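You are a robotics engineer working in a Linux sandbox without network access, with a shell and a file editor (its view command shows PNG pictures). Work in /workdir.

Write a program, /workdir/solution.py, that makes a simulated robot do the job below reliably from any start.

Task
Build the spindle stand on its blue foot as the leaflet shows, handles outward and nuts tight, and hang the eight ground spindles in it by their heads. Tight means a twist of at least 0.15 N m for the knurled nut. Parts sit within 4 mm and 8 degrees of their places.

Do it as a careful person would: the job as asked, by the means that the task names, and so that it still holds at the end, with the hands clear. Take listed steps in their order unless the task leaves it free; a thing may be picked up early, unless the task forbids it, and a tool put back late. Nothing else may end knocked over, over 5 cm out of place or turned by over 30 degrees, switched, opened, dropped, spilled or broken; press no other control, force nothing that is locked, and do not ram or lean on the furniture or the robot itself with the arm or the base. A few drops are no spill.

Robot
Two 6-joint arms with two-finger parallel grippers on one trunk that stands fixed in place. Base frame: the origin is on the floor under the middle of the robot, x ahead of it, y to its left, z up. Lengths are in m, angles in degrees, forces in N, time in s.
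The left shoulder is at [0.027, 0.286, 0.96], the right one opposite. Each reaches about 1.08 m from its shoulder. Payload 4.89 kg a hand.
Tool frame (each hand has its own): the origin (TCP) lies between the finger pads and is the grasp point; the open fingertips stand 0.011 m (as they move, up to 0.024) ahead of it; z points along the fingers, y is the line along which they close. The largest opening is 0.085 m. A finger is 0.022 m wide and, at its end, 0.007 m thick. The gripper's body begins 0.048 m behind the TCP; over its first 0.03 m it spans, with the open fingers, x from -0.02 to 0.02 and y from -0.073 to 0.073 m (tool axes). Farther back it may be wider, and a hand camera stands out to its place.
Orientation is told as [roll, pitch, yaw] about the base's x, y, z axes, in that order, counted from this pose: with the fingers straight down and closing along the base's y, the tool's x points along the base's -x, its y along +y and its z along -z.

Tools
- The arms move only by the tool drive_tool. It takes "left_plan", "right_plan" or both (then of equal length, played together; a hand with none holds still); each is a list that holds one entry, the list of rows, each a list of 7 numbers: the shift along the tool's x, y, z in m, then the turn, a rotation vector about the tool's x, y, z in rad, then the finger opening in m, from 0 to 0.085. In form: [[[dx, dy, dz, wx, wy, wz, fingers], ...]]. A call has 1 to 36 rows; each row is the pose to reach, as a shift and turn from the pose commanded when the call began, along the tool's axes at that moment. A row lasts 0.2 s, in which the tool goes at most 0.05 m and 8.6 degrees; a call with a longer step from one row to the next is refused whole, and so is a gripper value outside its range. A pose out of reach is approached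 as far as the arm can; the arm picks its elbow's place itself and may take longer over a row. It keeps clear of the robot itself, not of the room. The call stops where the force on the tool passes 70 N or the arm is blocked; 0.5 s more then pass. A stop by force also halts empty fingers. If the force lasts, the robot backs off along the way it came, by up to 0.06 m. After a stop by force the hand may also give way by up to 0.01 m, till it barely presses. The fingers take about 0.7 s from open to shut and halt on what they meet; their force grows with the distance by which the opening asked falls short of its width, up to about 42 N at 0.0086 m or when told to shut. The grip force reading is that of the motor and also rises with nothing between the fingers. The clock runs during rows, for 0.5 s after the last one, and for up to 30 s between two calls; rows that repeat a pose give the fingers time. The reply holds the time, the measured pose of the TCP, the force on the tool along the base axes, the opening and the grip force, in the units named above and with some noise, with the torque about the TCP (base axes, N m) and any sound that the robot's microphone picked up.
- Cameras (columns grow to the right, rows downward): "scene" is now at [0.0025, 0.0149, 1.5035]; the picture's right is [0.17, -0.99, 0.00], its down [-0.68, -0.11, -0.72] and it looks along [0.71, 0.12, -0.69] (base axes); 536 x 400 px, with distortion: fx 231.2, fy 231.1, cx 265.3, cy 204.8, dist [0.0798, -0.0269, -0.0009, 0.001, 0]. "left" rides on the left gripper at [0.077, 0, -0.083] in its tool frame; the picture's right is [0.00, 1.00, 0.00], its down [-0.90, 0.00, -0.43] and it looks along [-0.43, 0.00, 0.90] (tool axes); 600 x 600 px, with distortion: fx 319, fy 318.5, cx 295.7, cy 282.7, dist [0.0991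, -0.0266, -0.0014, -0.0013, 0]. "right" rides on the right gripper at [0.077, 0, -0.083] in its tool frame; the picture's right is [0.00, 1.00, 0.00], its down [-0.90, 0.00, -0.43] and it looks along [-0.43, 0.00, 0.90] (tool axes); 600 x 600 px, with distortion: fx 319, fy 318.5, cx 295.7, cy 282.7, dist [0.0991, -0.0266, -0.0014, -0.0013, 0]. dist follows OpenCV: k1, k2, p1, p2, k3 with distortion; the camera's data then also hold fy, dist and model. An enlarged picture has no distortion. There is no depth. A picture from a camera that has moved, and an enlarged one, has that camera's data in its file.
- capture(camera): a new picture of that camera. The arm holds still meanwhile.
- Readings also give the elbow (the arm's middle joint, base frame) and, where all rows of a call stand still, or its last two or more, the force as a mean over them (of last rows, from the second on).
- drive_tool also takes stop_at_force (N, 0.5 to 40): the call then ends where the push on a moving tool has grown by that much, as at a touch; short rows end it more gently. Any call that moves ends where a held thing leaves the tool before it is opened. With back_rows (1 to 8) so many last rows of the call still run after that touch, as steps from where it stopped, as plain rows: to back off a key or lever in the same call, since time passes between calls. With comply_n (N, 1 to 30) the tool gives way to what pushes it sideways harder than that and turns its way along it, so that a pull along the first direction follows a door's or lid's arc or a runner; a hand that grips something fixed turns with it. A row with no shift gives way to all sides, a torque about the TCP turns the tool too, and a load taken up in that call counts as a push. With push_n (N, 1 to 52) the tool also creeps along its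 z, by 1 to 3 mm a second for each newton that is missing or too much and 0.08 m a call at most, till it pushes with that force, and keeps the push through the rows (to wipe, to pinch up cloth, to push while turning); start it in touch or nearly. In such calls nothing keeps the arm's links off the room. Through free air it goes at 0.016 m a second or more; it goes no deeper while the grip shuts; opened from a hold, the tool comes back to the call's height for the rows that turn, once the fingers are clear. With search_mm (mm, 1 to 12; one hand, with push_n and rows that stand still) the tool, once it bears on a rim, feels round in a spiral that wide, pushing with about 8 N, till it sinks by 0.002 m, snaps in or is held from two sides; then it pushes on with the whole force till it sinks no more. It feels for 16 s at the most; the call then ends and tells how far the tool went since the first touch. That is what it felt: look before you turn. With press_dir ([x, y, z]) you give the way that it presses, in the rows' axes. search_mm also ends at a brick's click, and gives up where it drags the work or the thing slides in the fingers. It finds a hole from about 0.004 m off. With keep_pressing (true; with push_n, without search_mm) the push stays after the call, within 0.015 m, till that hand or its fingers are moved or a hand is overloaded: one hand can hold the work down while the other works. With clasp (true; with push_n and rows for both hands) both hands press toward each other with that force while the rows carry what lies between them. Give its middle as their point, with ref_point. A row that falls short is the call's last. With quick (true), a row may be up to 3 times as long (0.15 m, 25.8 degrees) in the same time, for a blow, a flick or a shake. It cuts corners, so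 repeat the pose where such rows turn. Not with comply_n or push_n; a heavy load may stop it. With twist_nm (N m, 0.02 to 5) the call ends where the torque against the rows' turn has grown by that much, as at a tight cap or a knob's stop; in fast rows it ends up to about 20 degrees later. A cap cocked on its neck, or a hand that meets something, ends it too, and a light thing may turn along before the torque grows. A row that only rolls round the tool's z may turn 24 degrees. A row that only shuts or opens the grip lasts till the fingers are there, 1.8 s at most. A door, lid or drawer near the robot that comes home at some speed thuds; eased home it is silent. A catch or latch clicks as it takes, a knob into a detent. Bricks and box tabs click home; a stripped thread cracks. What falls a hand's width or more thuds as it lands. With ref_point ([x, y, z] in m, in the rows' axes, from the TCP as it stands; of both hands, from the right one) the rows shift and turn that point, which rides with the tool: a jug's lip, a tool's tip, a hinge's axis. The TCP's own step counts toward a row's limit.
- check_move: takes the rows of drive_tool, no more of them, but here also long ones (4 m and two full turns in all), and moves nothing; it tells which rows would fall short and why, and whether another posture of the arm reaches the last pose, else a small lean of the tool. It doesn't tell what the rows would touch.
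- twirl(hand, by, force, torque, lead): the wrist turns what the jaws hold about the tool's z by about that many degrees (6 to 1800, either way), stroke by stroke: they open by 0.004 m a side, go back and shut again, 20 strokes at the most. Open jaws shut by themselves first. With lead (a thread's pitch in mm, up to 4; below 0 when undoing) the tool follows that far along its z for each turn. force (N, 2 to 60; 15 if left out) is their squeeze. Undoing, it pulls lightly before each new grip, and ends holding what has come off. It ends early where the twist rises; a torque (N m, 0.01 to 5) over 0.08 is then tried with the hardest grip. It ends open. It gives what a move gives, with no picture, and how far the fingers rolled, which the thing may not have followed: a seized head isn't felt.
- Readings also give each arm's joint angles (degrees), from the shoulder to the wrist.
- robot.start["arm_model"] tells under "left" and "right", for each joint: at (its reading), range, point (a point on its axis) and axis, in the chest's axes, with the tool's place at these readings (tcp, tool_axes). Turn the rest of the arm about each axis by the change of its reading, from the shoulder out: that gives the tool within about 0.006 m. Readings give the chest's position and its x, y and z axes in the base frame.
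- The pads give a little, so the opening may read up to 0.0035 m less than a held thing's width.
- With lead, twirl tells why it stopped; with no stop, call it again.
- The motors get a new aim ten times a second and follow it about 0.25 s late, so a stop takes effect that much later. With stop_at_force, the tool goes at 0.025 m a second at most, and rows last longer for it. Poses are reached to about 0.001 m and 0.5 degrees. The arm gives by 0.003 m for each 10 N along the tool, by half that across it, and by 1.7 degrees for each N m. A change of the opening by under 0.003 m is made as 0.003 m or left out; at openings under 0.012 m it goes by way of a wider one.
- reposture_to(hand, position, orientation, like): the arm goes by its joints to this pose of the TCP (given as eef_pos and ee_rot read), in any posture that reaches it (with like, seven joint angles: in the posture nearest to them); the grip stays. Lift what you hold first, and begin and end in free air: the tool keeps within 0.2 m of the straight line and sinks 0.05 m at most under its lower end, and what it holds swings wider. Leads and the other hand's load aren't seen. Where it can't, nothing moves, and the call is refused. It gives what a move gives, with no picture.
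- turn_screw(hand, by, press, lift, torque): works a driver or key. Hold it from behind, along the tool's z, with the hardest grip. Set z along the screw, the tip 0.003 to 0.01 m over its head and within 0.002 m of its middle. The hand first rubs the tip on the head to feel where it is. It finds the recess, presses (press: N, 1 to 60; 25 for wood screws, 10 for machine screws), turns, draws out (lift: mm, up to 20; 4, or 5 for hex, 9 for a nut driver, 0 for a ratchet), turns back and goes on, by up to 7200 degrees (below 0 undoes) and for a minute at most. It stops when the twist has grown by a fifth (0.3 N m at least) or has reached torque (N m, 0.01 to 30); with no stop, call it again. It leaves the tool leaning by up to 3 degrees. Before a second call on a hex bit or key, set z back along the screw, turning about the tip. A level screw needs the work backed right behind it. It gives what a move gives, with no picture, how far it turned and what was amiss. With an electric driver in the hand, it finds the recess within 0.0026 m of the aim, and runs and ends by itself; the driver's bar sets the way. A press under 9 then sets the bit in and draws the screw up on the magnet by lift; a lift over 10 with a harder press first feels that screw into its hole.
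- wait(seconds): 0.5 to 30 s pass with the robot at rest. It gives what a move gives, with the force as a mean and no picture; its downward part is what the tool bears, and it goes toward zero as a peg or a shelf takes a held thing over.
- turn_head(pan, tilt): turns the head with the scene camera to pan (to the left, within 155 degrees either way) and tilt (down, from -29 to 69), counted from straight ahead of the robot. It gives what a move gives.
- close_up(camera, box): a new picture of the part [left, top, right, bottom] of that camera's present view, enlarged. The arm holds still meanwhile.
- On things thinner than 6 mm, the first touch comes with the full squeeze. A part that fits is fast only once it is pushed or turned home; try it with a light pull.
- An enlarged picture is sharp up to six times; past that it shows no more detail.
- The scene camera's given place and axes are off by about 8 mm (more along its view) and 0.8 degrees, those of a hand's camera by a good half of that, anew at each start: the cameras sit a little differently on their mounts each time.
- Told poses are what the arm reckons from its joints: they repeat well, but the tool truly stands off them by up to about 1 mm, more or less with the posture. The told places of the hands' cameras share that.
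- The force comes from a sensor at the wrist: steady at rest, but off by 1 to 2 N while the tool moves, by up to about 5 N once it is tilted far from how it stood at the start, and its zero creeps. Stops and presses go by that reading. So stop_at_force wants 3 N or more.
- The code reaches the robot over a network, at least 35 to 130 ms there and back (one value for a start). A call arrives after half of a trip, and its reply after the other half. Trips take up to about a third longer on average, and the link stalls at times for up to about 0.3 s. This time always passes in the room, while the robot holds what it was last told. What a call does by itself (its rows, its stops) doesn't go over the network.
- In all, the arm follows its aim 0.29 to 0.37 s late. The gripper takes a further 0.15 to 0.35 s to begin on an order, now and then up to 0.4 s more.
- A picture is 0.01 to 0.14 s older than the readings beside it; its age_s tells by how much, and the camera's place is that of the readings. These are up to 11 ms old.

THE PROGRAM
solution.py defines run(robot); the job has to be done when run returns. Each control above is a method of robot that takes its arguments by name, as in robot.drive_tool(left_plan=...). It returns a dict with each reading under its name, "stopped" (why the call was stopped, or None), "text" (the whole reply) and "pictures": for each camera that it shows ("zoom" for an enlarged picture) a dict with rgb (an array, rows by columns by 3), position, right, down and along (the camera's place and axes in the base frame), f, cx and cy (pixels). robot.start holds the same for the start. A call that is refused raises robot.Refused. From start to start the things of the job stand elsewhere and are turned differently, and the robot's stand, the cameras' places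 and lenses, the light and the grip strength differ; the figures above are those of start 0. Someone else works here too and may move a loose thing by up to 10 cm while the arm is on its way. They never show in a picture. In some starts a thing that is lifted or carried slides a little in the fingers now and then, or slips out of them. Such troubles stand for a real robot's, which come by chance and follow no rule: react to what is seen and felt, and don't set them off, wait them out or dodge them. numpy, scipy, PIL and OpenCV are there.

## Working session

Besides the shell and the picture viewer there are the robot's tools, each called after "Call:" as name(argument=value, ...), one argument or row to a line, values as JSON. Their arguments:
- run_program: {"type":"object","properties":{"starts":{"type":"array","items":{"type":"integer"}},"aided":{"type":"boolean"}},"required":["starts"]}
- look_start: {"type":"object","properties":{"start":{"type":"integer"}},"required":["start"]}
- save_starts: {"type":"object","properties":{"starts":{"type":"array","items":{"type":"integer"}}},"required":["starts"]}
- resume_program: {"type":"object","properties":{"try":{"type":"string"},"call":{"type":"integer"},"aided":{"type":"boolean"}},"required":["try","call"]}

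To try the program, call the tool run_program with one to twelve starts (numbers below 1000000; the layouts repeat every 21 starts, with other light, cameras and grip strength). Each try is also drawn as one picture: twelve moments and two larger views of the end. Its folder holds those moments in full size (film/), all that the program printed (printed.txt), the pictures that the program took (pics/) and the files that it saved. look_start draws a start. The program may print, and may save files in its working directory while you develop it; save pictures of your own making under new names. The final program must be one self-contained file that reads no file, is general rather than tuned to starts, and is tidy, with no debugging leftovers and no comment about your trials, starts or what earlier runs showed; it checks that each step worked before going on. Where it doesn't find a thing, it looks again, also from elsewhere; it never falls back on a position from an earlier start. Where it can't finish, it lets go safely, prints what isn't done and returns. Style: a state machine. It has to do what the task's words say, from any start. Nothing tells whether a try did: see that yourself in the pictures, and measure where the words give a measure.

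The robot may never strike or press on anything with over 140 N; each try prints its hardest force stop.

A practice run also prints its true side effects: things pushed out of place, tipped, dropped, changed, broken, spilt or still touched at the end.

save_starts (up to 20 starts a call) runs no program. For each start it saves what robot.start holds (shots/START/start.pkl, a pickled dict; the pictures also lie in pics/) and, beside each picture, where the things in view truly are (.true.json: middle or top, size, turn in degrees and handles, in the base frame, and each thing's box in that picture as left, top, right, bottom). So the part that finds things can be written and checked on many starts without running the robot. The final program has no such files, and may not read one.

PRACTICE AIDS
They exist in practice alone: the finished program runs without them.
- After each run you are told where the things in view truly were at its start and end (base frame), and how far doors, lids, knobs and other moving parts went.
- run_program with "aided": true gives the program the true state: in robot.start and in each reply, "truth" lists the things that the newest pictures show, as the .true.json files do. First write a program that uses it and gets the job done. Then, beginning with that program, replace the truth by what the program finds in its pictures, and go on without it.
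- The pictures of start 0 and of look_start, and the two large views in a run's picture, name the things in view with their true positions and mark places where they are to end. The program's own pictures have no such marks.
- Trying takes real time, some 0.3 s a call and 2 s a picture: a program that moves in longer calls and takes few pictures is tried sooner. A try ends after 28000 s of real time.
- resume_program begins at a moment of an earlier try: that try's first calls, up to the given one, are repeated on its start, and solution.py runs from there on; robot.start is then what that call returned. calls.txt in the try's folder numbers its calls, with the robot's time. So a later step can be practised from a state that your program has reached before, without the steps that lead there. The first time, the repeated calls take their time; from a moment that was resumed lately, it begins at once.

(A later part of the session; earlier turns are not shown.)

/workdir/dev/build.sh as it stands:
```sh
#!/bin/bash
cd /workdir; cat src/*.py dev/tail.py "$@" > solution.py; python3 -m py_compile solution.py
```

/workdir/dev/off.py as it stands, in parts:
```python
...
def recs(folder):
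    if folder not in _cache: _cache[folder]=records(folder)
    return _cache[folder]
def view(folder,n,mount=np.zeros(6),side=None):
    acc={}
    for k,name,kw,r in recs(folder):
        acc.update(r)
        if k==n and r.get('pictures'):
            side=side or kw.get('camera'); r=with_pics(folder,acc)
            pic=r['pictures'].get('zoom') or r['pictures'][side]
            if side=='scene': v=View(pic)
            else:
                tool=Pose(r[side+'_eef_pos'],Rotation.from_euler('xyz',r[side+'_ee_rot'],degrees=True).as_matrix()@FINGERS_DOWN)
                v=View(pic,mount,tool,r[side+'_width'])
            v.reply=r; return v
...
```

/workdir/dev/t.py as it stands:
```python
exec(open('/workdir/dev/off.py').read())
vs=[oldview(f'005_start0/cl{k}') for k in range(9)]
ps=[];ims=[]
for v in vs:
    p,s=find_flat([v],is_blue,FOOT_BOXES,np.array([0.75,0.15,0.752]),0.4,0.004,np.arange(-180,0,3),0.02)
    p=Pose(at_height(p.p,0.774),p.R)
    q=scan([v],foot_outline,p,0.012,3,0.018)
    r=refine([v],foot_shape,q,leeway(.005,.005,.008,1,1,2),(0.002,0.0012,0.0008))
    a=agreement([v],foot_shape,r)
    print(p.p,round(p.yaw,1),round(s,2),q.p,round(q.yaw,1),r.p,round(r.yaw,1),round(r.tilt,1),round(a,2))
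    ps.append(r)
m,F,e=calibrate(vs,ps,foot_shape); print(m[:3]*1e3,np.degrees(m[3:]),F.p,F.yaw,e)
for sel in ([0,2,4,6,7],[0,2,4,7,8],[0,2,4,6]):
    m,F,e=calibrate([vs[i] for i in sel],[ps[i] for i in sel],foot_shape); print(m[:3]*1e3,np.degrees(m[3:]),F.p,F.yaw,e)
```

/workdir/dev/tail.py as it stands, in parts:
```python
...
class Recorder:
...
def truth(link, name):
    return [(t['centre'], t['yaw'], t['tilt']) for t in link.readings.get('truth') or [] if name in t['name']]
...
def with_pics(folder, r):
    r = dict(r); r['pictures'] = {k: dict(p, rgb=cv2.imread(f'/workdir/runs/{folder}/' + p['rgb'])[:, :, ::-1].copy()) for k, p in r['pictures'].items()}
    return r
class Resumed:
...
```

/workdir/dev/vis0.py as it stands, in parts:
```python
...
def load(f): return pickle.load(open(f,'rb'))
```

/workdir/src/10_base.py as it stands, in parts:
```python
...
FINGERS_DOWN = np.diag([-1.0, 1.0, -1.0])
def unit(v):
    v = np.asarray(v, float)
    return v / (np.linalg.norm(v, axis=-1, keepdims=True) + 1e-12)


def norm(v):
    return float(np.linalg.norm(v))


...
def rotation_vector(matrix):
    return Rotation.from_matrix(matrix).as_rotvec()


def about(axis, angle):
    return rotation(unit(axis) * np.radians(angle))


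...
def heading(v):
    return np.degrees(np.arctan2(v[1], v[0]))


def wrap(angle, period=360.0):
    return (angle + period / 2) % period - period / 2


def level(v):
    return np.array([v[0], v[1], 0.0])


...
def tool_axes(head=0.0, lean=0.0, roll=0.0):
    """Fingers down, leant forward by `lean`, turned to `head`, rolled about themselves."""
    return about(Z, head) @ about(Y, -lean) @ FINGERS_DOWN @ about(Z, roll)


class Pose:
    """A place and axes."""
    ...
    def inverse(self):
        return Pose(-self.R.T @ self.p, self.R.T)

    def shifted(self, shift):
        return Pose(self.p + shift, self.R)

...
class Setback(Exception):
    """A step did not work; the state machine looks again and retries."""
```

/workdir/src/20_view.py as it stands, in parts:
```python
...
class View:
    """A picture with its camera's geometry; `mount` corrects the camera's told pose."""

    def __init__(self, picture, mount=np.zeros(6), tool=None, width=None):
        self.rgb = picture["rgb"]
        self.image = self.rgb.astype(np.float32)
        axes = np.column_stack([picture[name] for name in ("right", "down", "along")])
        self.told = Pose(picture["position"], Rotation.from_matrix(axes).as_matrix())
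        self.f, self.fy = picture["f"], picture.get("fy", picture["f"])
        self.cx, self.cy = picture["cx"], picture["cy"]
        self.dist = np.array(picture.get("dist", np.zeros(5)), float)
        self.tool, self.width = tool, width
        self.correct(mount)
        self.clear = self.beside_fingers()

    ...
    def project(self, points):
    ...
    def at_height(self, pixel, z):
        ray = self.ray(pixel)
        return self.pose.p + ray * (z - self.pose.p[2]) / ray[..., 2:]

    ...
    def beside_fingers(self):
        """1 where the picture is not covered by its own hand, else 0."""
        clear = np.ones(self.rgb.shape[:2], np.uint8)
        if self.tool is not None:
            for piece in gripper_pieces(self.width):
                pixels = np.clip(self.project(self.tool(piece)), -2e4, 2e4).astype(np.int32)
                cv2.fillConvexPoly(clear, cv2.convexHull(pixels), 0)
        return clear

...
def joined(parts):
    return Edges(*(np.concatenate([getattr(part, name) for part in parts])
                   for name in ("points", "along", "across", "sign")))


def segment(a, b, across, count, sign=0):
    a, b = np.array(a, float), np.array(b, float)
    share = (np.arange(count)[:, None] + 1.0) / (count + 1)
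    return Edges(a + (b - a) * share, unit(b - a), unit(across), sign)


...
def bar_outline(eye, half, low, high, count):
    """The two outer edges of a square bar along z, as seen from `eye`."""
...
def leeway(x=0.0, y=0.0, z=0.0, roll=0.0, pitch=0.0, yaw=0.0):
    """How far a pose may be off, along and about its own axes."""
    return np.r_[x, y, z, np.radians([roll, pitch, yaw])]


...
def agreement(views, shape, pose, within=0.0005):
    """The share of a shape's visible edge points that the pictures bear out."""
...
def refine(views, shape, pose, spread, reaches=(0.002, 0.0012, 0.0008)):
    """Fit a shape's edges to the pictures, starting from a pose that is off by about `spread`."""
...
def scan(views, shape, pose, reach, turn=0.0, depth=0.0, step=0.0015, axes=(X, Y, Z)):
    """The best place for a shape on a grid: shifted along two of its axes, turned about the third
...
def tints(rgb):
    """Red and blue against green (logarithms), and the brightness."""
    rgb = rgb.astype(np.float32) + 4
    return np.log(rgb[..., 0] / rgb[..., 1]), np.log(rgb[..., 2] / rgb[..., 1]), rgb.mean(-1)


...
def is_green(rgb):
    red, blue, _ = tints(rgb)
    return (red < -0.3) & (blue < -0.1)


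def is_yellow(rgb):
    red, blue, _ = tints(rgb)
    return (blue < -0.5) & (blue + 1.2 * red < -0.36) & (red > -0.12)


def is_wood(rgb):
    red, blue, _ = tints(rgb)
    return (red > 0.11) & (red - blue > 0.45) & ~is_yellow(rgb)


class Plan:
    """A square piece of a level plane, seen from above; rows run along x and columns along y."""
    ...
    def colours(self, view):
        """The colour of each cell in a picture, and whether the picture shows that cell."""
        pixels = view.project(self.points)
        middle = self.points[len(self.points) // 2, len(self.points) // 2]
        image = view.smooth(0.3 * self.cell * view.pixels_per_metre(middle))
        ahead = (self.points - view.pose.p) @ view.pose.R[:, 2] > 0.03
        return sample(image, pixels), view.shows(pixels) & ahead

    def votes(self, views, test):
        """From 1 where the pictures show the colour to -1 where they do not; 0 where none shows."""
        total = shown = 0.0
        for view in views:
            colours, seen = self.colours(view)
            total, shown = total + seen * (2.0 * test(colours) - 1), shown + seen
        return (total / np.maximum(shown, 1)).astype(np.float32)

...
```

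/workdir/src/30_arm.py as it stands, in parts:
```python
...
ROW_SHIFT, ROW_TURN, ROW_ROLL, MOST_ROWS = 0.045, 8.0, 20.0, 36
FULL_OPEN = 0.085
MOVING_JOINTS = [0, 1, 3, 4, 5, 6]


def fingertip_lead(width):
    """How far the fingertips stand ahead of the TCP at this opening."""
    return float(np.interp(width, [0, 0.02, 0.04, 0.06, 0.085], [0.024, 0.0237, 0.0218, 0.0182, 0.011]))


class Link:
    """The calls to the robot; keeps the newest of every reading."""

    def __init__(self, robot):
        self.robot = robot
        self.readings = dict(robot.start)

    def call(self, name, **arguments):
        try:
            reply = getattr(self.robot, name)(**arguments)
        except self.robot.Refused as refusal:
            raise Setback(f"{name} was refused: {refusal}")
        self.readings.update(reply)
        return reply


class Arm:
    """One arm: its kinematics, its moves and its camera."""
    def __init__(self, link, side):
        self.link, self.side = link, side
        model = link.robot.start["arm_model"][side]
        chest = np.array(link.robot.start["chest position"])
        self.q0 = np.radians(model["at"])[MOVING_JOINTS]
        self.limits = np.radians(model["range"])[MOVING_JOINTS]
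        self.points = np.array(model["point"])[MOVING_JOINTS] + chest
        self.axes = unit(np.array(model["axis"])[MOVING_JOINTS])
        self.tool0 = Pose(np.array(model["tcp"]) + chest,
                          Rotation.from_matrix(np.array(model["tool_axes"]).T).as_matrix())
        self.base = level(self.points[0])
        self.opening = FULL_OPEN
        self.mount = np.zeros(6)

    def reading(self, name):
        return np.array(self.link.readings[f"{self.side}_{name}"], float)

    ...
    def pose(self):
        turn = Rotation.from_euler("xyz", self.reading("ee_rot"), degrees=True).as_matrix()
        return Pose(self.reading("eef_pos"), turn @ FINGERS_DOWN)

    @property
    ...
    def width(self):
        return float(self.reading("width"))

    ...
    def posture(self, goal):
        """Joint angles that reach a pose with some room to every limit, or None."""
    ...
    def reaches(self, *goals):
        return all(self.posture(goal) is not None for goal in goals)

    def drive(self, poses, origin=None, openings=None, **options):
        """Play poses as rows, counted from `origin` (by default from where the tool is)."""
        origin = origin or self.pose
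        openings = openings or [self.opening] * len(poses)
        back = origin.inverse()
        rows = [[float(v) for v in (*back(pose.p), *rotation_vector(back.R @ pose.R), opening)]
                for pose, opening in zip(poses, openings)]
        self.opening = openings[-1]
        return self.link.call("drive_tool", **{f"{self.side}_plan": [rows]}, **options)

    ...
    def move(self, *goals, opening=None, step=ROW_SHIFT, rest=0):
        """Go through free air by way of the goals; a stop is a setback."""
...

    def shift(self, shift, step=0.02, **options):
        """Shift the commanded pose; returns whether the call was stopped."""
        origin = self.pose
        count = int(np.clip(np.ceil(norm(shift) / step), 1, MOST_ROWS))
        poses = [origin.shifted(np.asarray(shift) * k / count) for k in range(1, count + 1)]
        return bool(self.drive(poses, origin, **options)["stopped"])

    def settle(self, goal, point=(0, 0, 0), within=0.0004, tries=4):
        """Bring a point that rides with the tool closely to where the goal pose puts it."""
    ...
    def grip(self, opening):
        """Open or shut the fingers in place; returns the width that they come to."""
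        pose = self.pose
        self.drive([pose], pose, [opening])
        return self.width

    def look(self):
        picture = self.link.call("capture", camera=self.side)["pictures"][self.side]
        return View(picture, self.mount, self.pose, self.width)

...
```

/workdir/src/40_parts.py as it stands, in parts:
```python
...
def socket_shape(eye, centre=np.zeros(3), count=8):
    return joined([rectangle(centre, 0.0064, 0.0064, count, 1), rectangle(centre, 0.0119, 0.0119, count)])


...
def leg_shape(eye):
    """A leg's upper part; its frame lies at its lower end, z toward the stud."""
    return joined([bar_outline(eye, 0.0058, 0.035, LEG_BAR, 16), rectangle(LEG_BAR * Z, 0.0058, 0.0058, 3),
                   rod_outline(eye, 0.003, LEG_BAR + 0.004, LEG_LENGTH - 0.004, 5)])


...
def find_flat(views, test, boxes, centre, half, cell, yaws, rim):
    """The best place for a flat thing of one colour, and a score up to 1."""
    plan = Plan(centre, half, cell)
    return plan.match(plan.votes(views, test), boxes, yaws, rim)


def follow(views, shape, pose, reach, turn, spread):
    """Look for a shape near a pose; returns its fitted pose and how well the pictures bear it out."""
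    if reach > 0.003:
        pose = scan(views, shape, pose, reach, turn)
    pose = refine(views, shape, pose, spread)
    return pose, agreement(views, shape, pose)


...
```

```bash
cd /workdir && sed -i 's/rectangle(centre, 0.0064, 0.0064, count, 1), rectangle(centre, 0.0119, 0.0119, count)/rectangle(centre, 0.0062, 0.0062, count, 1), rectangle(centre, 0.012, 0.012, count)/' src/40_parts.py && sed -i 's/^    m,F,e=calibrate(\[vs/    [v.correct(np.zeros(6)) for v in vs]; m,F,e=calibrate([vs/' dev/t.py && python3 dev/t.py | tail -13; python3 - <<'EOF'
import json,glob,numpy as np
for s in range(20):
    T={}
    for f in glob.glob(f'/workdir/shots/{s}/pics/*.true.json'):
        for t in json.load(open(f))['things']: T[(t['name'],tuple(t['centre']))]=t
    g=lambda n:[(t['centre'],t['yaw'],t['tilt']) for k,t in T.items() if n in k[0]]
    L=np.array([c for c,_,_ in g('leg')]) if g('leg') else np.zeros((1,3))
    f=lambda l:' '.join(f"({c[0]:.2f},{c[1]:.2f},{y:.0f}{'/%d'%t if t else ''})" for c,y,t in l)
    print(s,'foot',f(g('foot')),'legs',len(L),L.mean(0)[:2].round(2),g('leg')[0][1] if g('leg') else '', 'pl',f(g('plate')),'h',f(g('handle')),'nut',' '.join(f"({c[0]:.2f},{c[1]:.2f},{c[2]:.3f}{'/%d'%t if t else ''})" for c,y,t in g('nut')))
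EOF
```

```text
[0.814 0.118 0.774] -111.0 0.85 [0.811  0.1174 0.7655] -109.8 [0.8114 0.1166 0.7657] -109.7 0.4 0.9
[0.814 0.118 0.774] -108.0 0.85 [0.8138 0.1178 0.7655] -109.8 [0.8129 0.1177 0.766 ] -109.7 0.5 0.89
[0.814 0.118 0.774] -108.0 0.88 [0.8151 0.1171 0.7655] -109.8 [0.8146 0.1172 0.7661] -109.7 0.6 0.91
[0.814 0.118 0.774] -111.0 0.86 [0.8156 0.1146 0.7655] -109.8 [0.8154 0.1156 0.766 ] -109.7 0.6 0.91
[0.814 0.114 0.774] -108.0 0.8 [0.8149 0.1138 0.7655] -109.8 [0.8149 0.1139 0.7659] -109.7 0.5 0.91
[0.814 0.118 0.774] -111.0 0.87 [0.8172 0.1154 0.7682] -109.8 [0.8184 0.1158 0.7676] -110.0 0.6 0.92
[0.818 0.114 0.774] -108.0 0.83 [0.8173 0.1125 0.7668] -109.8 [0.8175 0.1124 0.768 ] -110.0 0.5 0.89
[0.814 0.114 0.774] -111.0 0.75 [0.8154 0.1119 0.7683] -109.8 [0.8162 0.111  0.7679] -109.9 0.7 0.94
[0.814 0.118 0.774] -108.0 0.84 [0.8147 0.1188 0.7677] -109.8 [0.815  0.1197 0.7671] -109.9 0.5 0.86
[-3.5188  3.3277 -6.8059] [0.3719 0.3635 0.1738] [0.8132 0.1153 0.7731] -109.70043819139751 0.0003834648580847083
[-2.5693  3.4918 -6.7838] [0.3977 0.1443 0.3326] [0.8132 0.1153 0.7732] -109.9270283708585 0.00040092087654847874
[-3.794   3.8349 -7.1277] [0.4308 0.3969 0.3126] [0.8132 0.1153 0.7734] -109.80544962085996 0.00039545841180294494
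[-2.4141  3.6438 -6.5805] [0.4441 0.11   0.3282] [0.8132 0.1153 0.7729] -109.9366441906579 0.00032920085702549216
0 foot (0.81,0.12,-110) legs 4 [ 0.77 -0.18] -89.0 pl (0.88,0.45,-84) h (0.70,0.54,-136) (0.74,0.36,-84) nut 
1 foot (0.78,0.11,154) legs 4 [ 0.72 -0.18] -90.0 pl (0.85,0.44,-86) h (0.64,0.56,-140/8) (0.71,0.40,-82) nut 
2 foot (0.81,0.17,117) legs 4 [ 0.79 -0.15] -93.0 pl (0.88,0.47,-90) h (0.69,0.62,175/8) (0.73,0.40,-90) nut 
3 foot (0.75,0.16,154) legs 4 [ 0.72 -0.13] -90.0 pl (0.89,0.48,-92) h (0.71,0.60,57) (0.73,0.38,123) nut 
4 foot (0.83,0.17,28) legs 4 [ 0.77 -0.14] -98.0 pl (0.96,0.51,-89) h (0.78,0.53,-90) (0.80,0.44,-89) nut 
5 foot (0.82,0.24,16) legs 4 [ 0.76 -0.08] -90.0 pl (0.89,0.52,-94) h (0.67,0.63,-6/20) (0.79,0.51,177) nut 
6 foot (0.70,0.18,176) legs 4 [ 0.71 -0.08] -92.0 pl (0.79,0.53,-88) h (0.68,0.61,36) (0.64,0.37,7/7) nut 
7 foot (0.88,0.19,-93) legs 4 [ 0.77 -0.12] -83.0 pl (0.90,0.51,-95) h (0.74,0.62,49) (0.73,0.38,-16/9) nut 
8 foot (0.83,0.23,-160) legs 4 [ 0.76 -0.08] -90.0 pl (0.90,0.57,-86) h (0.72,0.67,88) (0.75,0.49,-86) nut 
9 foot (0.74,0.14,6) legs 4 [ 0.74 -0.17] -82.0 pl (0.85,0.44,-86) h (0.70,0.47,76) (0.70,0.36,-86) nut 
10 foot (0.76,0.13,-87) legs 4 [ 0.66 -0.18] -93.0 pl (0.82,0.46,-88) h (0.61,0.51,143) (0.67,0.35,-82) nut 
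11 foot (0.83,0.26,-22) legs 4 [ 0.76 -0.03] -90.0 pl (0.89,0.57,-93) h (0.73,0.71,10) (0.74,0.56,-33) nut 
12 foot (0.71,0.14,14) legs 4 [ 0.67 -0.18] -80.0 pl (0.80,0.45,-86) h (0.59,0.55,14) (0.66,0.40,136) nut 
13 foot (0.84,0.19,-176) legs 4 [ 0.76 -0.08] -90.0 pl (0.93,0.58,-92) h (0.69,0.57,166) (0.81,0.48,10) nut 
14 foot (0.74,0.23,-84) legs 4 [ 0.7  -0.07] -96.0 pl (0.90,0.58,-85) h (0.72,0.65,51) (0.81,0.49,172) nut 
15 foot (0.71,0.26,109) legs 4 [ 0.72 -0.04] -92.0 pl (0.89,0.59,-86) h (0.73,0.70,-59) (0.72,0.51,169) nut 
16 foot (0.82,0.16,-87) legs 4 [ 0.78 -0.13] -96.0 pl (0.91,0.52,-79) h (0.75,0.61,132) (0.81,0.41,-154) nut 
17 foot (0.69,0.08,167) legs 4 [ 0.68 -0.19] -88.0 pl (0.80,0.46,-98) h (0.67,0.54,171) (0.65,0.34,166/9) nut 
18 foot (0.85,0.13,87) legs 4 [ 0.77 -0.17] -87.0 pl (0.88,0.43,-86) h (0.76,0.56,3/9) (0.76,0.42,129) nut 
19 foot (0.83,0.17,9) legs 4 [ 0.79 -0.14] -90.0 pl (0.96,0.55,-86) h (0.80,0.60,-81) (0.87,0.45,5) nut 
```

```bash
cd /workdir && python3 - <<'EOF'
s=open('src/30_arm.py').read()
s=s.replace('''MOVING_JOINTS = [0, 1, 3, 4, 5, 6]
''','''MOVING_JOINTS = [0, 1, 3, 4, 5, 6]
CAMERA = np.array([0.077, 0.0, -0.083])
''')
s=s.replace('''class Link:''','''def hand_balls(width):
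    """Centres (tool frame) and radii of balls that stand for the hand, its camera and the wrist."""
    half, lead = width / 2, fingertip_lead(width)
    finger = [(half + 0.004, lead - 0.008, 0.01), (half + 0.012, lead - 0.033, 0.014),
              (half + 0.018, lead - 0.052, 0.014), (0.053, -0.068, 0.014)]
    balls = [(0, side * y, z, radius) for y, z, radius in finger for side in (-1, 1)]
    balls += [(0, 0, z, 0.042) for z in (-0.1, -0.14, -0.18, -0.22)] + [(0.08, 0, -0.093, 0.032)]
    return np.array(balls)[:, :3], np.array(balls)[:, 3]


class Link:''')
s=s.replace('''        self.mount = np.zeros(6)

''','''        self.mount = np.zeros(6)
        self.gains = np.ones(3)

''')
s=s.replace('''    def drive(self''','''    def bearing(self, point):
        return heading(point - self.base)

    def drive(self''')
s=s.replace('''    def shift(self''','''    def travel(self, goal, height, opening=None, step=ROW_SHIFT):
        """Go up to `height`, across, and down to the goal."""
        here, way = self.pose, [goal]
        near = norm(level(goal.p - here.p)) < 0.03 and norm(rotation_vector(goal.R @ here.R.T)) < 0.2
        if not near:
            if goal.p[2] < height:
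                way[:0] = [Pose(at_height(goal.p, height), goal.R)] * 2
            if here.p[2] < height:
                way[:0] = [Pose(at_height(here.p, height), here.R)] * 2
        self.move(*way, opening=opening, step=step)

    def shift(self''')
a=s.index('    def look(self):')
s=s[:a]+'''    def view(self, picture):
        return View(picture, self.mount, self.gains, self.pose, self.width)

    def look(self):
        return self.view(self.link.call("capture", camera=self.side)["pictures"][self.side])

    def camera(self):
        """The geometry of the camera's present view, without taking a picture."""
        first = self.link.robot.start
        moved = self.pose @ told_pose(first, self.side).inverse()
        picture = dict(first["pictures"][self.side])
        picture.update({name: moved.R @ picture[name] for name in ("right", "down", "along")},
                       position=moved(picture["position"]))
        return self.view(picture)

    def look_at(self, points, margin=12):
        """An enlarged picture that shows these points."""
        camera = self.camera()
        pixels = camera.project(np.reshape(points, (-1, 3)))
        low, high = pixels.min(0) - margin, pixels.max(0) + margin
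        size = np.array(camera.image.shape[1::-1])
        side = float(np.clip((high - low).max(), 100, size.min()))
        corner = np.clip((low + high - side) / 2, 0, size - side)
        box = [int(v) for v in (*corner, *(corner + side))]
        return self.view(self.link.call("close_up", camera=self.side, box=box)["pictures"]["zoom"])


def viewpoint(target, distance, axes, slant=12):
    """The tool's pose from which its camera sees a target, `slant` off the fingers' direction."""
    return Pose(target - axes @ (distance * about(Y, -slant) @ Z + CAMERA), axes)
'''
s=s.replace('''        turn = Rotation.from_euler("xyz", self.reading("ee_rot"), degrees=True).as_matrix()
        return Pose(self.reading("eef_pos"), turn @ FINGERS_DOWN)
''','''        return told_pose(self.link.readings, self.side)
''')
s=s.replace('''class Link:''','''def told_pose(readings, side):
    turn = Rotation.from_euler("xyz", readings[f"{side}_ee_rot"], degrees=True).as_matrix()
    return Pose(readings[f"{side}_eef_pos"], turn @ FINGERS_DOWN)


class Link:''')
open('src/30_arm.py','w').write(s)

s=open('src/20_view.py').read()
s=s.replace('''`mount` corrects the camera's told pose."""''','''`mount` corrects its told pose and `gains` its colours."""''')
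s=s.replace('''mount=np.zeros(6), tool=None, width=None):
        self.rgb = picture["rgb"]
        self.image = self.rgb.astype(np.float32)''','''mount=np.zeros(6), gains=1.0, tool=None, width=None):
        self.image = (picture["rgb"] * gains).astype(np.float32)''')
s=s.replace("np.ones(self.rgb.shape[:2], np.uint8)","np.ones(self.image.shape[:2], np.uint8)")
open('src/20_view.py','w').write(s)
s=open('dev/off.py').read()
s=s.replace("View(pic,mount,tool,","View(pic,mount,1.0,tool,")
open('dev/off.py','w').write(s)
EOF
cat > /tmp/r.py <<'EOF'
exec(open('/workdir/dev/off.py').read())
class R: pass
R.start=with_pics('006_start0',recs('006_start0')[0][3])
link=Link(R); L=Arm(link,'left'); Rr=Arm(link,'right')
print(np.degrees(L.limits).T, np.degrees(Rr.limits).T)
# horizontal tool over the stand
for x in (0.60,0.64,0.68,0.72,0.76):
  for y in (0.10,0.2,0.28):
    out=[]
    for roll in (90,-90):
        q=L.posture(Pose([x-0.05,y,0.88],tool_axes(0,90,roll))); out.append(None if q is None else np.degrees(q).round())
    print(x,y,out)
for p in ([0.79,-0.28,0.83],[0.775,-0.274,0.83],[0.77,-0.1,0.83],[0.66,-0.28,0.83]):
    print(p,[(h,[l for l in range(30,75,5) if L.reaches(Pose(p,tool_axes(h,l)),Pose(p+Z*0.04,tool_axes(h,l)))][:1]) for h in (10,0,-10,-80,-90,-100)])
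EOF
python3 /tmp/r.py; python3 - <<'EOF'
exec(open('/workdir/dev/off.py').read())
import json
for s in range(20):
    st=pickle.load(open(f'/workdir/shots/{s}/start.pkl','rb'))
    T=json.load(open(f'/workdir/shots/{s}/pics/000_scene.true.json'))['things']
    f=[t for t in T if 'foot' in t['name']]
    out=[]
    for side in ('left','right'):
        v=View(st['pictures'][side],np.zeros(6),1.0,told_pose(st,side),0.085)
        p,sc=find_flat([v],is_blue,FOOT_BOXES,np.array([0.75,0.15,0.752]),0.4,0.004,np.arange(-180,0,3),0.02)
        pl=Plan(p.p,0.17,0.004); c,seen=pl.colours(v); loc=np.abs(p.inverse()(pl.points)); ring=seen&((loc[...,0]>0.135)|(loc[...,1]>0.09))&(loc[...,0]<0.155)&(loc[...,1]<0.11)
        r,b,_=tints(c[ring]); out.append(f"{p.p[:2].round(3)} {p.yaw:.0f} s={sc:.2f} tint {np.median(r):.2f} {np.median(b):.2f}")
    print(s,f[0]['centre'][:2] if f else None,f[0]['yaw'] if f else None,*out)
EOF
```

```text
[[-170.  -95.    2.  -66. -170. -175.]
 [ 170.  112.  164.  273.  170.  175.]] [[-170.  -95.    2.  -66. -170. -175.]
 [ 170.  112.  164.  273.  170.  175.]]
0.6 0.1 [None, None]
0.6 0.2 [None, None]
0.6 0.28 [None, None]
0.64 0.1 [array([ 30.,  60., 114., 264., 120., -90.]), array([ 30.,  60., 114., 264., 120.,  90.])]
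0.64 0.2 [None, None]
0.64 0.28 [None, None]
0.68 0.1 [array([ 27.,  61., 109., 260., 117., -90.]), array([ 27.,  61., 109., 260., 117.,  90.])]
0.68 0.2 [None, None]
0.68 0.28 [None, None]
0.72 0.1 [array([ 25.,  62., 104., 256., 115., -90.]), array([ 25.,  62., 104., 256., 115.,  90.])]
0.72 0.2 [array([ 13.,  60., 114., 264., 103., -90.]), array([ 13.,  60., 114., 264., 103.,  90.])]
0.72 0.28 [None, None]
0.76 0.1 [array([ 23.,  63.,  99., 252., 113., -90.]), array([ 23.,  63.,  99., 252., 113.,  90.])]
0.76 0.2 [array([ 12.,  61., 108., 259., 102., -90.]), array([ 12.,  61., 108., 259., 102.,  90.])]
0.76 0.28 [array([  1.,  60., 114., 264.,  91., -90.]), array([  1.,  60., 114., 264.,  91.,  90.])]
[0.79, -0.28, 0.83] [(10, []), (0, [45]), (-10, [35]), (-80, [35]), (-90, [45]), (-100, [])]
[0.775, -0.274, 0.83] [(10, [50]), (0, [35]), (-10, [30]), (-80, [30]), (-90, [35]), (-100, [45])]
[0.77, -0.1, 0.83] [(10, [30]), (0, [30]), (-10, [30]), (-80, [30]), (-90, [30]), (-100, [30])]
[0.66, -0.28, 0.83] [(10, [30]), (0, [30]), (-10, [30]), (-80, [30]), (-90, [30]), (-100, [30])]
0 [0.812, 0.118] -110.0 [0.81  0.118] -111 s=0.83 tint 0.09 -0.24 [0.834 0.026] -36 s=0.23 tint 0.03 -0.20
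1 [0.782, 0.113] 154.0 [0.79 0.11] -27 s=0.89 tint -0.01 -0.20 [0.798 0.142] -120 s=0.30 tint 0.03 -0.20
2 [0.805, 0.167] 117.0 [0.81 0.17] -63 s=0.74 tint 0.12 -0.27 [0.794 0.154] -66 s=0.48 tint 0.01 -0.22
3 [0.75, 0.158] 154.0 [0.742 0.158] -27 s=0.78 tint 0.05 -0.21 [0.794 0.166] -123 s=0.33 tint 0.07 -0.22
4 [0.828, 0.169] 28.0 [0.83 0.17] -150 s=0.74 tint 0.05 -0.23 [0.798 0.114] -63 s=0.34 tint 0.03 -0.19
5 [0.824, 0.244] 16.0 [0.822 0.246] -165 s=0.93 tint 0.02 -0.19 [0.814 0.114] -63 s=0.17 tint 0.01 -0.16
6 [0.696, 0.176] 176.0 [0.698 0.178] -3 s=0.92 tint 0.04 -0.17 [0.698 0.162] -3 s=0.74 tint -0.03 -0.13
7 [0.878, 0.189] -93.0 [0.878 0.194] -93 s=0.73 tint 0.04 -0.20 [0.946 0.03 ] -63 s=0.16 tint 0.03 -0.20
8 [0.832, 0.227] -160.0 [0.842 0.226] -162 s=0.66 tint -0.03 -0.19 [0.818 0.142] -66 s=0.20 tint 0.02 -0.17
9 [0.744, 0.143] 6.0 [0.734 0.142] -174 s=0.83 tint 0.05 -0.24 [0.75  0.134] -180 s=0.49 tint -0.02 -0.19
10 [0.755, 0.131] -87.0 [0.754 0.122] -90 s=0.75 tint 0.00 -0.20 [0.754 0.122] -90 s=0.29 tint 0.01 -0.21
11 [0.83, 0.255] -22.0 [0.838 0.258] -21 s=0.63 tint 0.02 -0.19 [0.95  0.126] -66 s=0.16 tint 0.00 -0.12
12 [0.711, 0.136] 14.0 [0.714 0.134] -165 s=0.86 tint -0.03 -0.16 [0.71 0.13] -165 s=0.66 tint -0.02 -0.15
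13 [0.838, 0.186] -176.0 [0.834 0.19 ] -177 s=0.92 tint -0.00 -0.19 [ 1.01  -0.002] -153 s=0.14 tint 0.05 -0.20
14 [0.743, 0.229] -84.0 [0.738 0.23 ] -84 s=0.82 tint -0.00 -0.14 [1.014 0.038] -123 s=0.14 tint 0.00 -0.12
15 [0.715, 0.264] 109.0 [0.722 0.266] -72 s=0.83 tint 0.02 -0.25 [0.722 0.262] -72 s=0.39 tint 0.04 -0.25
16 [0.816, 0.163] -87.0 [0.826 0.158] -87 s=0.74 tint -0.01 -0.18 [0.806 0.15 ] -90 s=0.38 tint -0.05 -0.17
17 [0.69, 0.083] 167.0 [0.686 0.082] -15 s=0.76 tint 0.11 -0.27 [0.69  0.078] -12 s=0.75 tint 0.07 -0.24
18 [0.848, 0.126] 87.0 [0.85  0.122] -93 s=0.80 tint 0.02 -0.13 [0.842 0.07 ] -93 s=0.34 tint 0.04 -0.20
19 [0.83, 0.175] 9.0 [0.83  0.178] -171 s=0.83 tint 0.03 -0.21 [1.058 0.01 ] -120 s=0.14 tint 0.12 -0.26
```

```bash
cd /workdir && cat > src/50_bench.py <<'EOF'

# ---------------------------------------------------------------- the workplace

TRAVEL = 0.25
TABLE_TINTS = (0.02, -0.2)
PARKED = {"left": Pose([0.52, 0.48, 1.1], tool_axes()), "right": Pose([0.48, -0.42, 1.08], tool_axes())}


class Bench:
    """What is known of the workplace, and ways to look at it and to move about in it."""

    def __init__(self, robot):
        self.link = Link(robot)
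        self.left, self.right = Arm(self.link, "left"), Arm(self.link, "right")
        self.top = USUAL_BENCH
        self.stand = self.rack = None
        self.standing_legs = []
        self.legs_in = []
        self.plate_on = False

    # -- room

    def boxes(self):
        """The tall things in the way, each as a pose and half sizes."""
        leg = (0.007, 0.007, LEG_LENGTH / 2)
        boxes = [(pose @ Pose(Z * LEG_LENGTH / 2), leg) for pose in self.standing_legs]
        if self.rack is not None:
            boxes.append((self.rack @ Pose([0.29, 0.0, 0.1]), (0.05, 0.18, 0.12)))
        if self.stand is not None:
            boxes += [(self.stand @ Pose(corner - 0.015 * Z), (0.012, 0.012, 0.015)) for corner in CORNERS]
            boxes += [(self.stand @ Pose(CORNERS[k] + 0.05 * Z), leg) for k in self.legs_in]
            if self.plate_on:
                boxes.append((self.stand @ Pose(0.115 * Z), (0.137, 0.064, 0.019)))
        return boxes

    def clearance(self, pose, width):
        """The least gap between a hand at this pose and the tall things, or its body and the boards."""
        centres, radii = hand_balls(width)
        centres = pose(centres)
        gaps = [(centres[:, 2] - radii - self.top - BOARD_HEIGHT)[6:].min()]
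        for box, half in self.boxes():
            outside = np.maximum(np.abs(box.inverse()(centres)) - half, 0)
            gaps.append((np.linalg.norm(outside, axis=1) - radii).min())
        return min(gaps)

    def go(self, arm, goal, opening=None, hanging=0.0, step=ROW_SHIFT):
        """Travel above everything, with room for a load that hangs this far below the hand."""
        other = self.right if arm is self.left else self.left
        if min(norm(level(other.pose.p - goal.p)), norm(level(other.pose.p - arm.pose.p))) < 0.0:
            self.park(other)
        arm.travel(goal, self.top + TRAVEL + hanging, opening, step)

    def park(self, arm):
        if norm(arm.pose.p - PARKED[arm.side].p) > 0.02:
            arm.travel(PARKED[arm.side], self.top + TRAVEL)

    def vantage(self, arm, target, distance, lean=0, turn=0, roll=0):
        """A free pose within reach from which the arm's camera sees the target, or None."""
        for farther, more in product((1.0, 1.2, 1.45), range(0, 61, 10)):
            axes = tool_axes(arm.bearing(target) + turn, min(lean + more, 60), roll)
            pose = viewpoint(target, distance * farther, axes)
            if self.clearance(pose, FULL_OPEN) > 0.03 and arm.reaches(pose):
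                return pose
        return None

    def view(self, arm, target, distance, opening=None, **how):
        """Go and take a picture of a place."""
        pose = self.vantage(arm, target, distance, **how)
        if pose is None:
            raise Setback(f"the {arm.side} camera cannot get a view of the place")
        self.go(arm, pose, opening)
        return arm.look()

    def views(self, arm, target, distance):
        """Pictures of a place from one side after another, for as long as they are asked for."""
        for lean, turn, farther in ((0, 0, 1.0), (25, 30, 1.15), (25, -30, 1.15)):
            if self.vantage(arm, target, distance * farther, lean, turn) is not None:
                yield self.view(arm, target, distance * farther, FULL_OPEN, lean=lean, turn=turn)

    # -- the foot and the rack

    def foot_in(self, view, near, half):
        """The foot's pose as one picture shows it, or None."""
        centre = at_height(near, self.top + 0.012)
        pose, score = find_flat([view], is_blue, FOOT_BOXES, centre, half, 0.004, np.arange(-180, 0, 3), 0.02)
        if score < 0.4:
            return None
        pose = Pose(at_height(pose.p, self.top + FOOT_HEIGHT), pose.R)
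        pose = scan([view], foot_outline, pose, 0.012, 3, 0.018)
        pose = refine([view], foot_shape, pose, leeway(0.004, 0.004, 0.006, 1, 1, 2))
        return pose if agreement([view], foot_shape, pose) > 0.55 else None

    def balance(self, arm, view, foot):
        """Take a camera's colour cast from the bare table round the foot."""
        plan = Plan(at_height(foot.p, self.top), 0.2, 0.004)
        colours, seen = plan.colours(view)
        beyond = (np.abs(foot.inverse()(plan.points))[..., :2] - [0.125, 0.08]).max(-1)
        red, blue, _ = tints(colours[seen & (beyond > 0.012) & (beyond < 0.035)])
        if len(red) > 100:
            cast = np.clip([np.median(red), np.median(blue)] - np.array(TABLE_TINTS), -0.12, 0.12)
            arm.gains = arm.gains * np.exp([-cast[0], 0, -cast[1]])

    def find_foot(self, arm):
        """Look for the foot all over the bench; returns the picture that shows it."""
        for place in ([0.76, 0.17], [0.72, 0.4], [0.72, -0.05]):
            target = np.array([*place, self.top])
            for view in self.views(arm, target, 0.42):
                foot = self.foot_in(view, target, 0.45)
                if foot is not None:
                    self.stand = Pose(at_height(foot.p, self.top + FOOT_HEIGHT), about(Z, foot.yaw))
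                    return view
        raise Setback("the foot was not found")

    def calibrate(self, arm):
        """Find how the arm's camera truly sits on it, from views of the foot; returns the foot's pose."""
        arm.mount, views, poses = np.zeros(6), [], []
        for lean, turn, roll in ((0, 0, 90), (0, 0, 0), (0, 0, -90), (35, -25, -30), (45, 0, 0), (35, 25, 30)):
            if self.vantage(arm, self.stand.p, 0.25, lean, turn, roll) is None:
                continue
            view = self.view(arm, self.stand.p, 0.25, FULL_OPEN, lean=lean, turn=turn, roll=roll)
            foot = self.foot_in(view, self.stand.p, 0.3)
            if foot is None:
                continue
            if abs(wrap(foot.yaw - self.stand.yaw)) > 90:
                foot = foot @ Pose(np.zeros(3), about(Z, 180))
            views.append(view)
            poses.append(foot)
        if len(views) < 4:
            raise Setback("too few pictures showed the foot")
        mount, foot, misfit = calibrate(views, poses, foot_shape)
        note("calibrated", arm.side, len(views), mount[:3] * 1e3, np.degrees(mount[3:]), foot.p, foot.yaw, misfit)
        if misfit > 0.0009:
            raise Setback("the foot did not stay in one place")
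        self.balance(arm, views[1], foot)
        arm.mount = mount
        return foot

    def find_rack(self):
        """Look for the board that holds the legs and the spindles."""
        target = np.array([self.stand.p[0] - 0.02, self.stand.p[1] - 0.3, self.top + BOARD_HEIGHT])
        for view in self.views(self.right, target, 0.4):
            rack, score = find_flat([view], is_wood, RACK_BOARD, target, 0.36, 0.004, np.arange(-24, 25, 2), 0.02)
            note("rack", rack.p, rack.yaw, score)
            if score > 0.45:
                self.rack = rack
                return view
        raise Setback("the rack was not found")
EOF
cat > src/60_foot.py <<'EOF'


# ---------------------------------------------------------------- step 1: the foot


def plate_hold(stand):
    """Where the left hand will have to be to set the plate on a stand at this pose."""
    return Pose(stand([0, -0.05, PLATE_TOP]), tool_axes(stand.yaw + 90, 90, 90))


def in_reach(bench, stand):
    """Whether the left hand can do all the steps on a stand at this pose."""
    above = [Pose(stand(corner + 0.24 * Z), tool_axes(stand.yaw + 90)) for corner in CORNERS * [0.8, 0.7, 1]]
    return abs(wrap(stand.yaw + 90)) < 25 and bench.left.reaches(plate_hold(stand), *above)


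def place_for_foot(bench, views):
    """A free spot to turn the foot on, and the pose between the boards in which to build on it."""
    def taken(rgb):
        red, blue, _ = tints(rgb)
        return is_wood(rgb) | is_green(rgb) | is_yellow(rgb) | ((blue > 0.1) & (red > -0.15))

    plan = Plan(at_height(bench.rack([0, 0.3, 0]), bench.top + BOARD_HEIGHT), 0.32, 0.004)
    under_foot = (np.abs(bench.stand.inverse()(plan.points))[..., :2] < [0.135, 0.09]).all(-1)
    filled = ((plan.votes(views, taken) > 0) & ~under_foot).astype(np.uint8)
    filled = cv2.morphologyEx(filled, cv2.MORPH_OPEN, np.ones((3, 3), np.uint8))
    room = cv2.distanceTransform(1 - filled, cv2.DIST_L2, 5) * plan.cell
    ahead = plan.points[..., 0] - bench.rack.p[0]
    aside = plan.points[..., 1] - plan.points[..., 1].mean()
    worth = np.minimum(room, 0.17) - 0.3 * np.abs(ahead) - 0.05 * np.abs(aside)
    pivot = plan.points.reshape(-1, 3)[worth.argmax()]
    for forward, yaw in product(np.arange(0.02, 0.1, 0.01), (-90, -82)):
        x = min(bench.rack.p[0] - 0.02, 0.72) + forward
        row = np.abs(plan.points[:, 0, 0] - x).argmin()
        y = plan.points[row, (np.minimum(room[row], 0.18) - 0.3 * np.abs(plan.points[row, :, 1] - pivot[1])).argmax(), 1]
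        goal = Pose([x, y, bench.stand.p[2]], about(Z, yaw))
        if in_reach(bench, goal.shifted(-0.012 * X)):
            return at_height(pivot, goal.p[2]), goal
    raise Setback("there is no place for the foot within reach")


def slide_foot(bench, pivot, goal):
    """Take the foot by a socket and slide it to the goal, turning it on the way at `pivot`."""
    arm, foot = bench.left, bench.stand
    turn = wrap(goal.yaw - foot.yaw, 180)
    if abs(turn) < 20:
        pivot = (foot.p + goal.p) / 2
    turns = max(int(abs(turn) / 5), 1)
    way = [Pose(foot.p + (pivot - foot.p) * t, foot.R) for t in np.linspace(0, 1, 9)[1:]]
    way += [Pose(pivot, about(Z, foot.yaw + turn * t)) for t in np.linspace(0, 1, turns + 1)[1:]]
    way += [Pose(pivot + (goal.p - pivot) * t, way[-1].R) for t in np.linspace(0, 1, 7)[1:]]

    def merit(hold):
        poses = [pose @ hold for pose in (foot, way[7], way[7 + turns // 2], way[7 + turns], way[-1])]
        postures = [arm.posture(pose) for pose in poses + [poses[0].shifted(0.08 * Z)]]
        if any(q is None for q in postures) or np.ptp([q[5] for q in postures]) > np.pi:
            return -np.inf
        gap = min(bench.clearance(pose.shifted(0.03 * Z), 0.05) for pose in poses)
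        return min(gap, 0.03) - 0.004 * abs(postures[0][5]) - 0.02 * norm(poses[0].p - arm.base)

    holds = [Pose(corner + 0.004 * Z, tool_axes(head)) for corner in CORNERS for head in (0, 90, 180, 270)]
    hold = max(holds, key=merit)
    if merit(hold) == -np.inf:
        raise Setback("the foot is out of reach")
    bench.go(arm, (foot @ hold).shifted(0.035 * Z), 0.05)
    socket = foot @ Pose(level(hold.p))
    seen, share = follow([arm.look()], socket_shape, socket, 0.006, 0, leeway(0.003, 0.003))
    if share < 0.5:
        raise Setback("the foot is no longer where it was")
    take(arm, (foot @ hold).shifted(seen.p - socket.p), 0.035, 0.024)
    held = foot.inverse() @ arm.pose
    reply = arm.drive([pose @ held for pose in way])
    bench.stand = arm.pose @ held.inverse()
    arm.grip(0.05)
    arm.shift(0.06 * Z)
    if reply["stopped"]:
        raise Setback("the foot stuck")


def measure_foot(bench):
    """Look at the bare foot again; keeps its pose with x to the robot's right."""
    for view in bench.views(bench.left, bench.stand.p, 0.27):
        foot = bench.foot_in(view, bench.stand.p, 0.3)
        if foot is not None:
            foot = refine([view], foot_shape, Pose(at_height(foot.p, bench.top + FOOT_HEIGHT), about(Z, foot.yaw)),
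                          leeway(0.003, 0.003, yaw=2))
            bench.stand = Pose(foot.p, about(Z, wrap(foot.yaw + 90, 180) - 90))
            return
    raise Setback("the foot was lost from view")
EOF
cat > src/55_hands.py <<'EOF'


# ---------------------------------------------------------------- taking hold


def take(arm, grasp, approach, width):
    """Close in along the fingers, feeling for obstacles, and grip a thing of a known width."""
    opening, way = arm.opening, approach * grasp.R[:, 2]
    arm.settle(grasp.shifted(-way), within=0.0007)
    if arm.shift(grasp.p - arm.pose.p, stop_at_force=6):
        arm.shift(-way)
        raise Setback("the fingers met something")
    if abs(arm.grip(0) - width) > 0.003:
        note("width", arm.width)
        arm.grip(opening)
        arm.shift(-way)
        raise Setback("the fingers did not close on the part")


def holds(arm, width):
    return arm.opening == 0 and abs(arm.width - width) < 0.003
EOF
cat > src/62_legs.py <<'EOF'


# ---------------------------------------------------------------- step 2: the legs


def leg_end(eye):
    """A leg's lower end: its outline and the lower edges of the faces that are turned to the eye."""
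    faces = [out for out in (X, -X, Y, -Y) if eye @ out > 0.02]
    runs = [0.005 * np.cross(Z, out) for out in faces]
    return joined([bar_outline(eye, 0.006, 0.001, 0.02, 12),
                   *(segment(0.0057 * out - run, 0.0057 * out + run, out - Z, 10) for out, run in zip(faces, runs))])


def held_leg(eye):
    return joined([leg_end(eye), leg_shape(eye)])


def find_legs(bench):
    """Find the legs that stand in the rack, with the left camera."""
    for view in bench.views(bench.left, bench.rack([0.02, 0, 0.06]), 0.33):
        rack = scan([view], rack_shape, bench.rack, 0.015, 3)
        found = [follow([view], leg_shape, rack @ slot, 0.004, 0, leeway(0.002, 0.002)) for slot in LEG_SLOTS]
        note("legs", rack.p, rack.yaw, [(pose.p, round(share, 2)) for pose, share in found])
        bench.standing_legs = [pose for pose, share in found if share > 0.5]
        if len(bench.standing_legs) + len(bench.legs_in) >= 4:
            break
    if not bench.standing_legs:
        raise Setback("no leg was found in the rack")


def leg_grasp(bench, leg):
    """A grasp on a standing leg, with the hand leaning no more than its reach needs."""
    for lean, height, head in product(range(40, 66, 5), (0.07, 0.085, 0.1), (0, -90)):
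        axes = tool_axes(leg.yaw + head, lean)
        grasp = Pose(leg(height * Z) - 0.008 * axes[:, 2], axes)
        before = grasp.shifted(-0.045 * axes[:, 2])
        lowest = grasp.shifted(-0.006 * Z)
        if (bench.left.reaches(grasp, grasp.shifted(0.04 * Z))
                and min(bench.clearance(pose, 0.035) for pose in (lowest, before)) > 0.008
                and lowest(CAMERA)[2] > bench.stand.p[2] + 0.034):
            return grasp
    raise Setback("the leg is out of reach")


def fetch_leg(bench):
    """Take the nearest leg from the rack; returns its pose in the hand."""
    arm = bench.left
    leg = bench.standing_legs.pop(0)
    grasp = leg_grasp(bench, leg)
    bench.go(arm, grasp.shifted(0.07 * Z - 0.06 * grasp.R[:, 2]), 0.06)
    views = [arm.look()]
    leg, _ = follow(views, leg_shape, leg, 0.005, 0, leeway(0.002, 0.002))
    arm.move(grasp.shifted(-0.045 * grasp.R[:, 2]), opening=0.035, rest=1)
    views.append(arm.look())
    seen = refine(views, leg_shape, leg, leeway(0.002, 0.002, 0.001, yaw=2))
    share = agreement(views[1:], leg_shape, seen)
    note("leg", seen.p, seen.yaw, share)
    if share < 0.4:
        raise Setback("the leg is no longer where it was")
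    take(arm, leg_grasp(bench, seen), 0.04, LEG_SIDE)
    held = arm.pose.inverse() @ seen
    arm.shift(0.04 * Z, step=0.01)
    return held


def seat_leg(bench, held, corner):
    """Put the leg in the hand into a socket."""
    arm = bench.left
    socket = bench.stand @ Pose(CORNERS[corner])

    def hand_over(height):
        """The hand's pose that puts the leg upright, square with the socket and this high over it."""
        poses = [socket @ Pose(height * Z, about(Z, turn)) @ held.inverse() for turn in (0, 90, 180, 270)]
        return max(poses, key=lambda pose: pose.R[0, 2])

    bench.go(arm, hand_over(0.02), hanging=0.02)
    if not holds(arm, LEG_SIDE):
        raise Setback("the leg has left the hand")
    view = arm.look()
    socket, share = follow([view], socket_shape, socket, 0.005, 0, leeway(0.002, 0.002))
    leg = refine([view], held_leg, arm.pose @ held, leeway(0.001, 0.001, 0.002, 1, 1), (0.004, 0.002, 0.001))
    note("hover", socket.p, share, "leg moved", (leg.p - (arm.pose @ held).p) * 1e3, leg.tilt, agreement([view], held_leg, leg))
    if share < 0.5:
        raise Setback("the socket is no longer where it was")
    held = arm.pose.inverse() @ leg
    for attempt in range(5):
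        arm.settle(hand_over(0.003), held.p, within=0.0003)
        note("aim", ((arm.pose @ held).p - socket.p) * 1e3)
        touched = arm.shift(-0.011 * Z, step=0.004, stop_at_force=3)
        off = (arm.pose @ held).p - socket.p
        note("down", touched, off * 1e3, arm.force)
        if off[2] < -0.004:
            break
        view = arm.look_at([socket(0.014 * unit(d)) for d in (X, -X, Y, -Y)] + [socket(0.02 * Z)], 6)
        socket = refine([view], socket_shape, socket, leeway(0.001, 0.001))
        leg = arm.pose @ held
        leg = Pose(leg.p + (leg.p - view.pose.p) * (socket.p - leg.p)[2] / (leg.p - view.pose.p)[2], leg.R)
        leg = refine([view], leg_end, leg, leeway(0.002, 0.002))
        held = arm.pose.inverse() @ leg
        note("touch", socket.p, (leg.p - socket.p) * 1e3, agreement([view], socket_shape, socket), agreement([view], leg_end, leg))
        if attempt >= 2 and norm(leg.p - socket.p) < 0.001:
            arm.drive([arm.pose] * 2, push_n=8, search_mm=2, press_dir=[float(v) for v in arm.pose.R.T @ -Z])
            if ((arm.pose @ held).p - socket.p)[2] < -0.003:
                break
        arm.shift(0.004 * Z)
    else:
        raise Setback("the leg would not enter its socket")
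    depth = (socket.p - (arm.pose @ held).p)[2]
    arm.shift(-(SOCKET_DEPTH + 0.003 - depth) * Z, step=0.005, stop_at_force=10)
    note("home", ((arm.pose @ held).p - socket.p) * 1e3, arm.force)
    arm.grip(0.035)
    arm.shift(-0.06 * arm.pose.R[:, 2])
    view = arm.look()
    leg, share = follow([view], leg_shape, socket @ Pose(-SOCKET_DEPTH * Z), 0, 0, leeway(0.0005, 0.0005, 0.003, 0.5, 0.5))
    note("seated", (leg.p - socket.p) * 1e3, leg.tilt, share)
    bench.legs_in.append(corner)
EOF
cat >> dev/tail.py <<'EOF'
_rec = None
def note(*a):
    print(f'#{_rec.n if _rec else 0}', *[round(x, 4) if isinstance(x, float) else x for x in a])
def begin(robot):
    global _rec
    _rec = Recorder(robot); return Bench(_rec)
def save(bench, name):
    d = {k: v for k, v in vars(bench).items() if k not in ('link', 'left', 'right')}
    enc = lambda v: ('P', v.p, v.R) if isinstance(v, Pose) else [enc(x) for x in v] if isinstance(v, list) else v
    d = {k: enc(v) for k, v in d.items()}
    pickle.dump((_rec.n, d, [(a.mount, a.gains, a.opening) for a in (bench.left, bench.right)]), open(f'state_{name}.pkl', 'wb'))
    print('SAVED', name, _rec.n)
def restore(robot, folder, name):
    global _rec
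    n, d, arms = pickle.load(open(f'/workdir/runs/{folder}/state_{name}.pkl', 'rb'))
    r = Resumed(robot, folder); _rec = Recorder(r); _rec.n = n; b = Bench(_rec); b.link.readings.update(r.now)
    dec = lambda v: Pose(v[1], v[2]) if isinstance(v, tuple) and len(v) == 3 and isinstance(v[0], str) else [dec(x) for x in v] if isinstance(v, list) else v
    for k, v in d.items(): setattr(b, k, dec(v))
    for a, s in zip((b.left, b.right), arms): a.mount, a.gains, a.opening = s
    return b
EOF
cat > dev/e3.py <<'EOF'
def run(robot):
    b=begin(robot); L,R=b.left,b.right
    b.park(R)
    v=b.find_foot(L); note('foot',b.stand.p,b.stand.yaw)
    b.stand=b.calibrate(L); b.top=b.stand.p[2]-FOOT_HEIGHT; b.stand=Pose(b.stand.p,about(Z,b.stand.yaw))
    v=b.view(L,at_height(b.stand.p,b.top)-0.03*X,0.45)
    vr=b.find_rack(); b.standing_legs=[b.rack@s for s in LEG_SLOTS]; b.park(R)
    pivot,goal=place_for_foot(b,[v]); note('place',pivot,goal.p,goal.yaw)
    for k in range(3):
        if norm(b.stand.p-goal.p)<0.012 and abs(wrap(b.stand.yaw-goal.yaw,180))<6: break
        try: slide_foot(b,pivot,goal)
        except Setback as s: note('SETBACK',s)
        measure_foot(b); note('foot',b.stand.p,b.stand.yaw,truth(b.link,'foot'))
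    measure_foot(b)
    b.park(L); b.calibrate(R); b.park(R)
    save(b,'foot')
    find_legs(b); note(truth(b.link,'leg'))
    for c in range(4):
        held=fetch_leg(b); seat_leg(b,held,c)
    save(b,'legs')
EOF
dev/build.sh dev/e3.py
```

```text
(no output)
```

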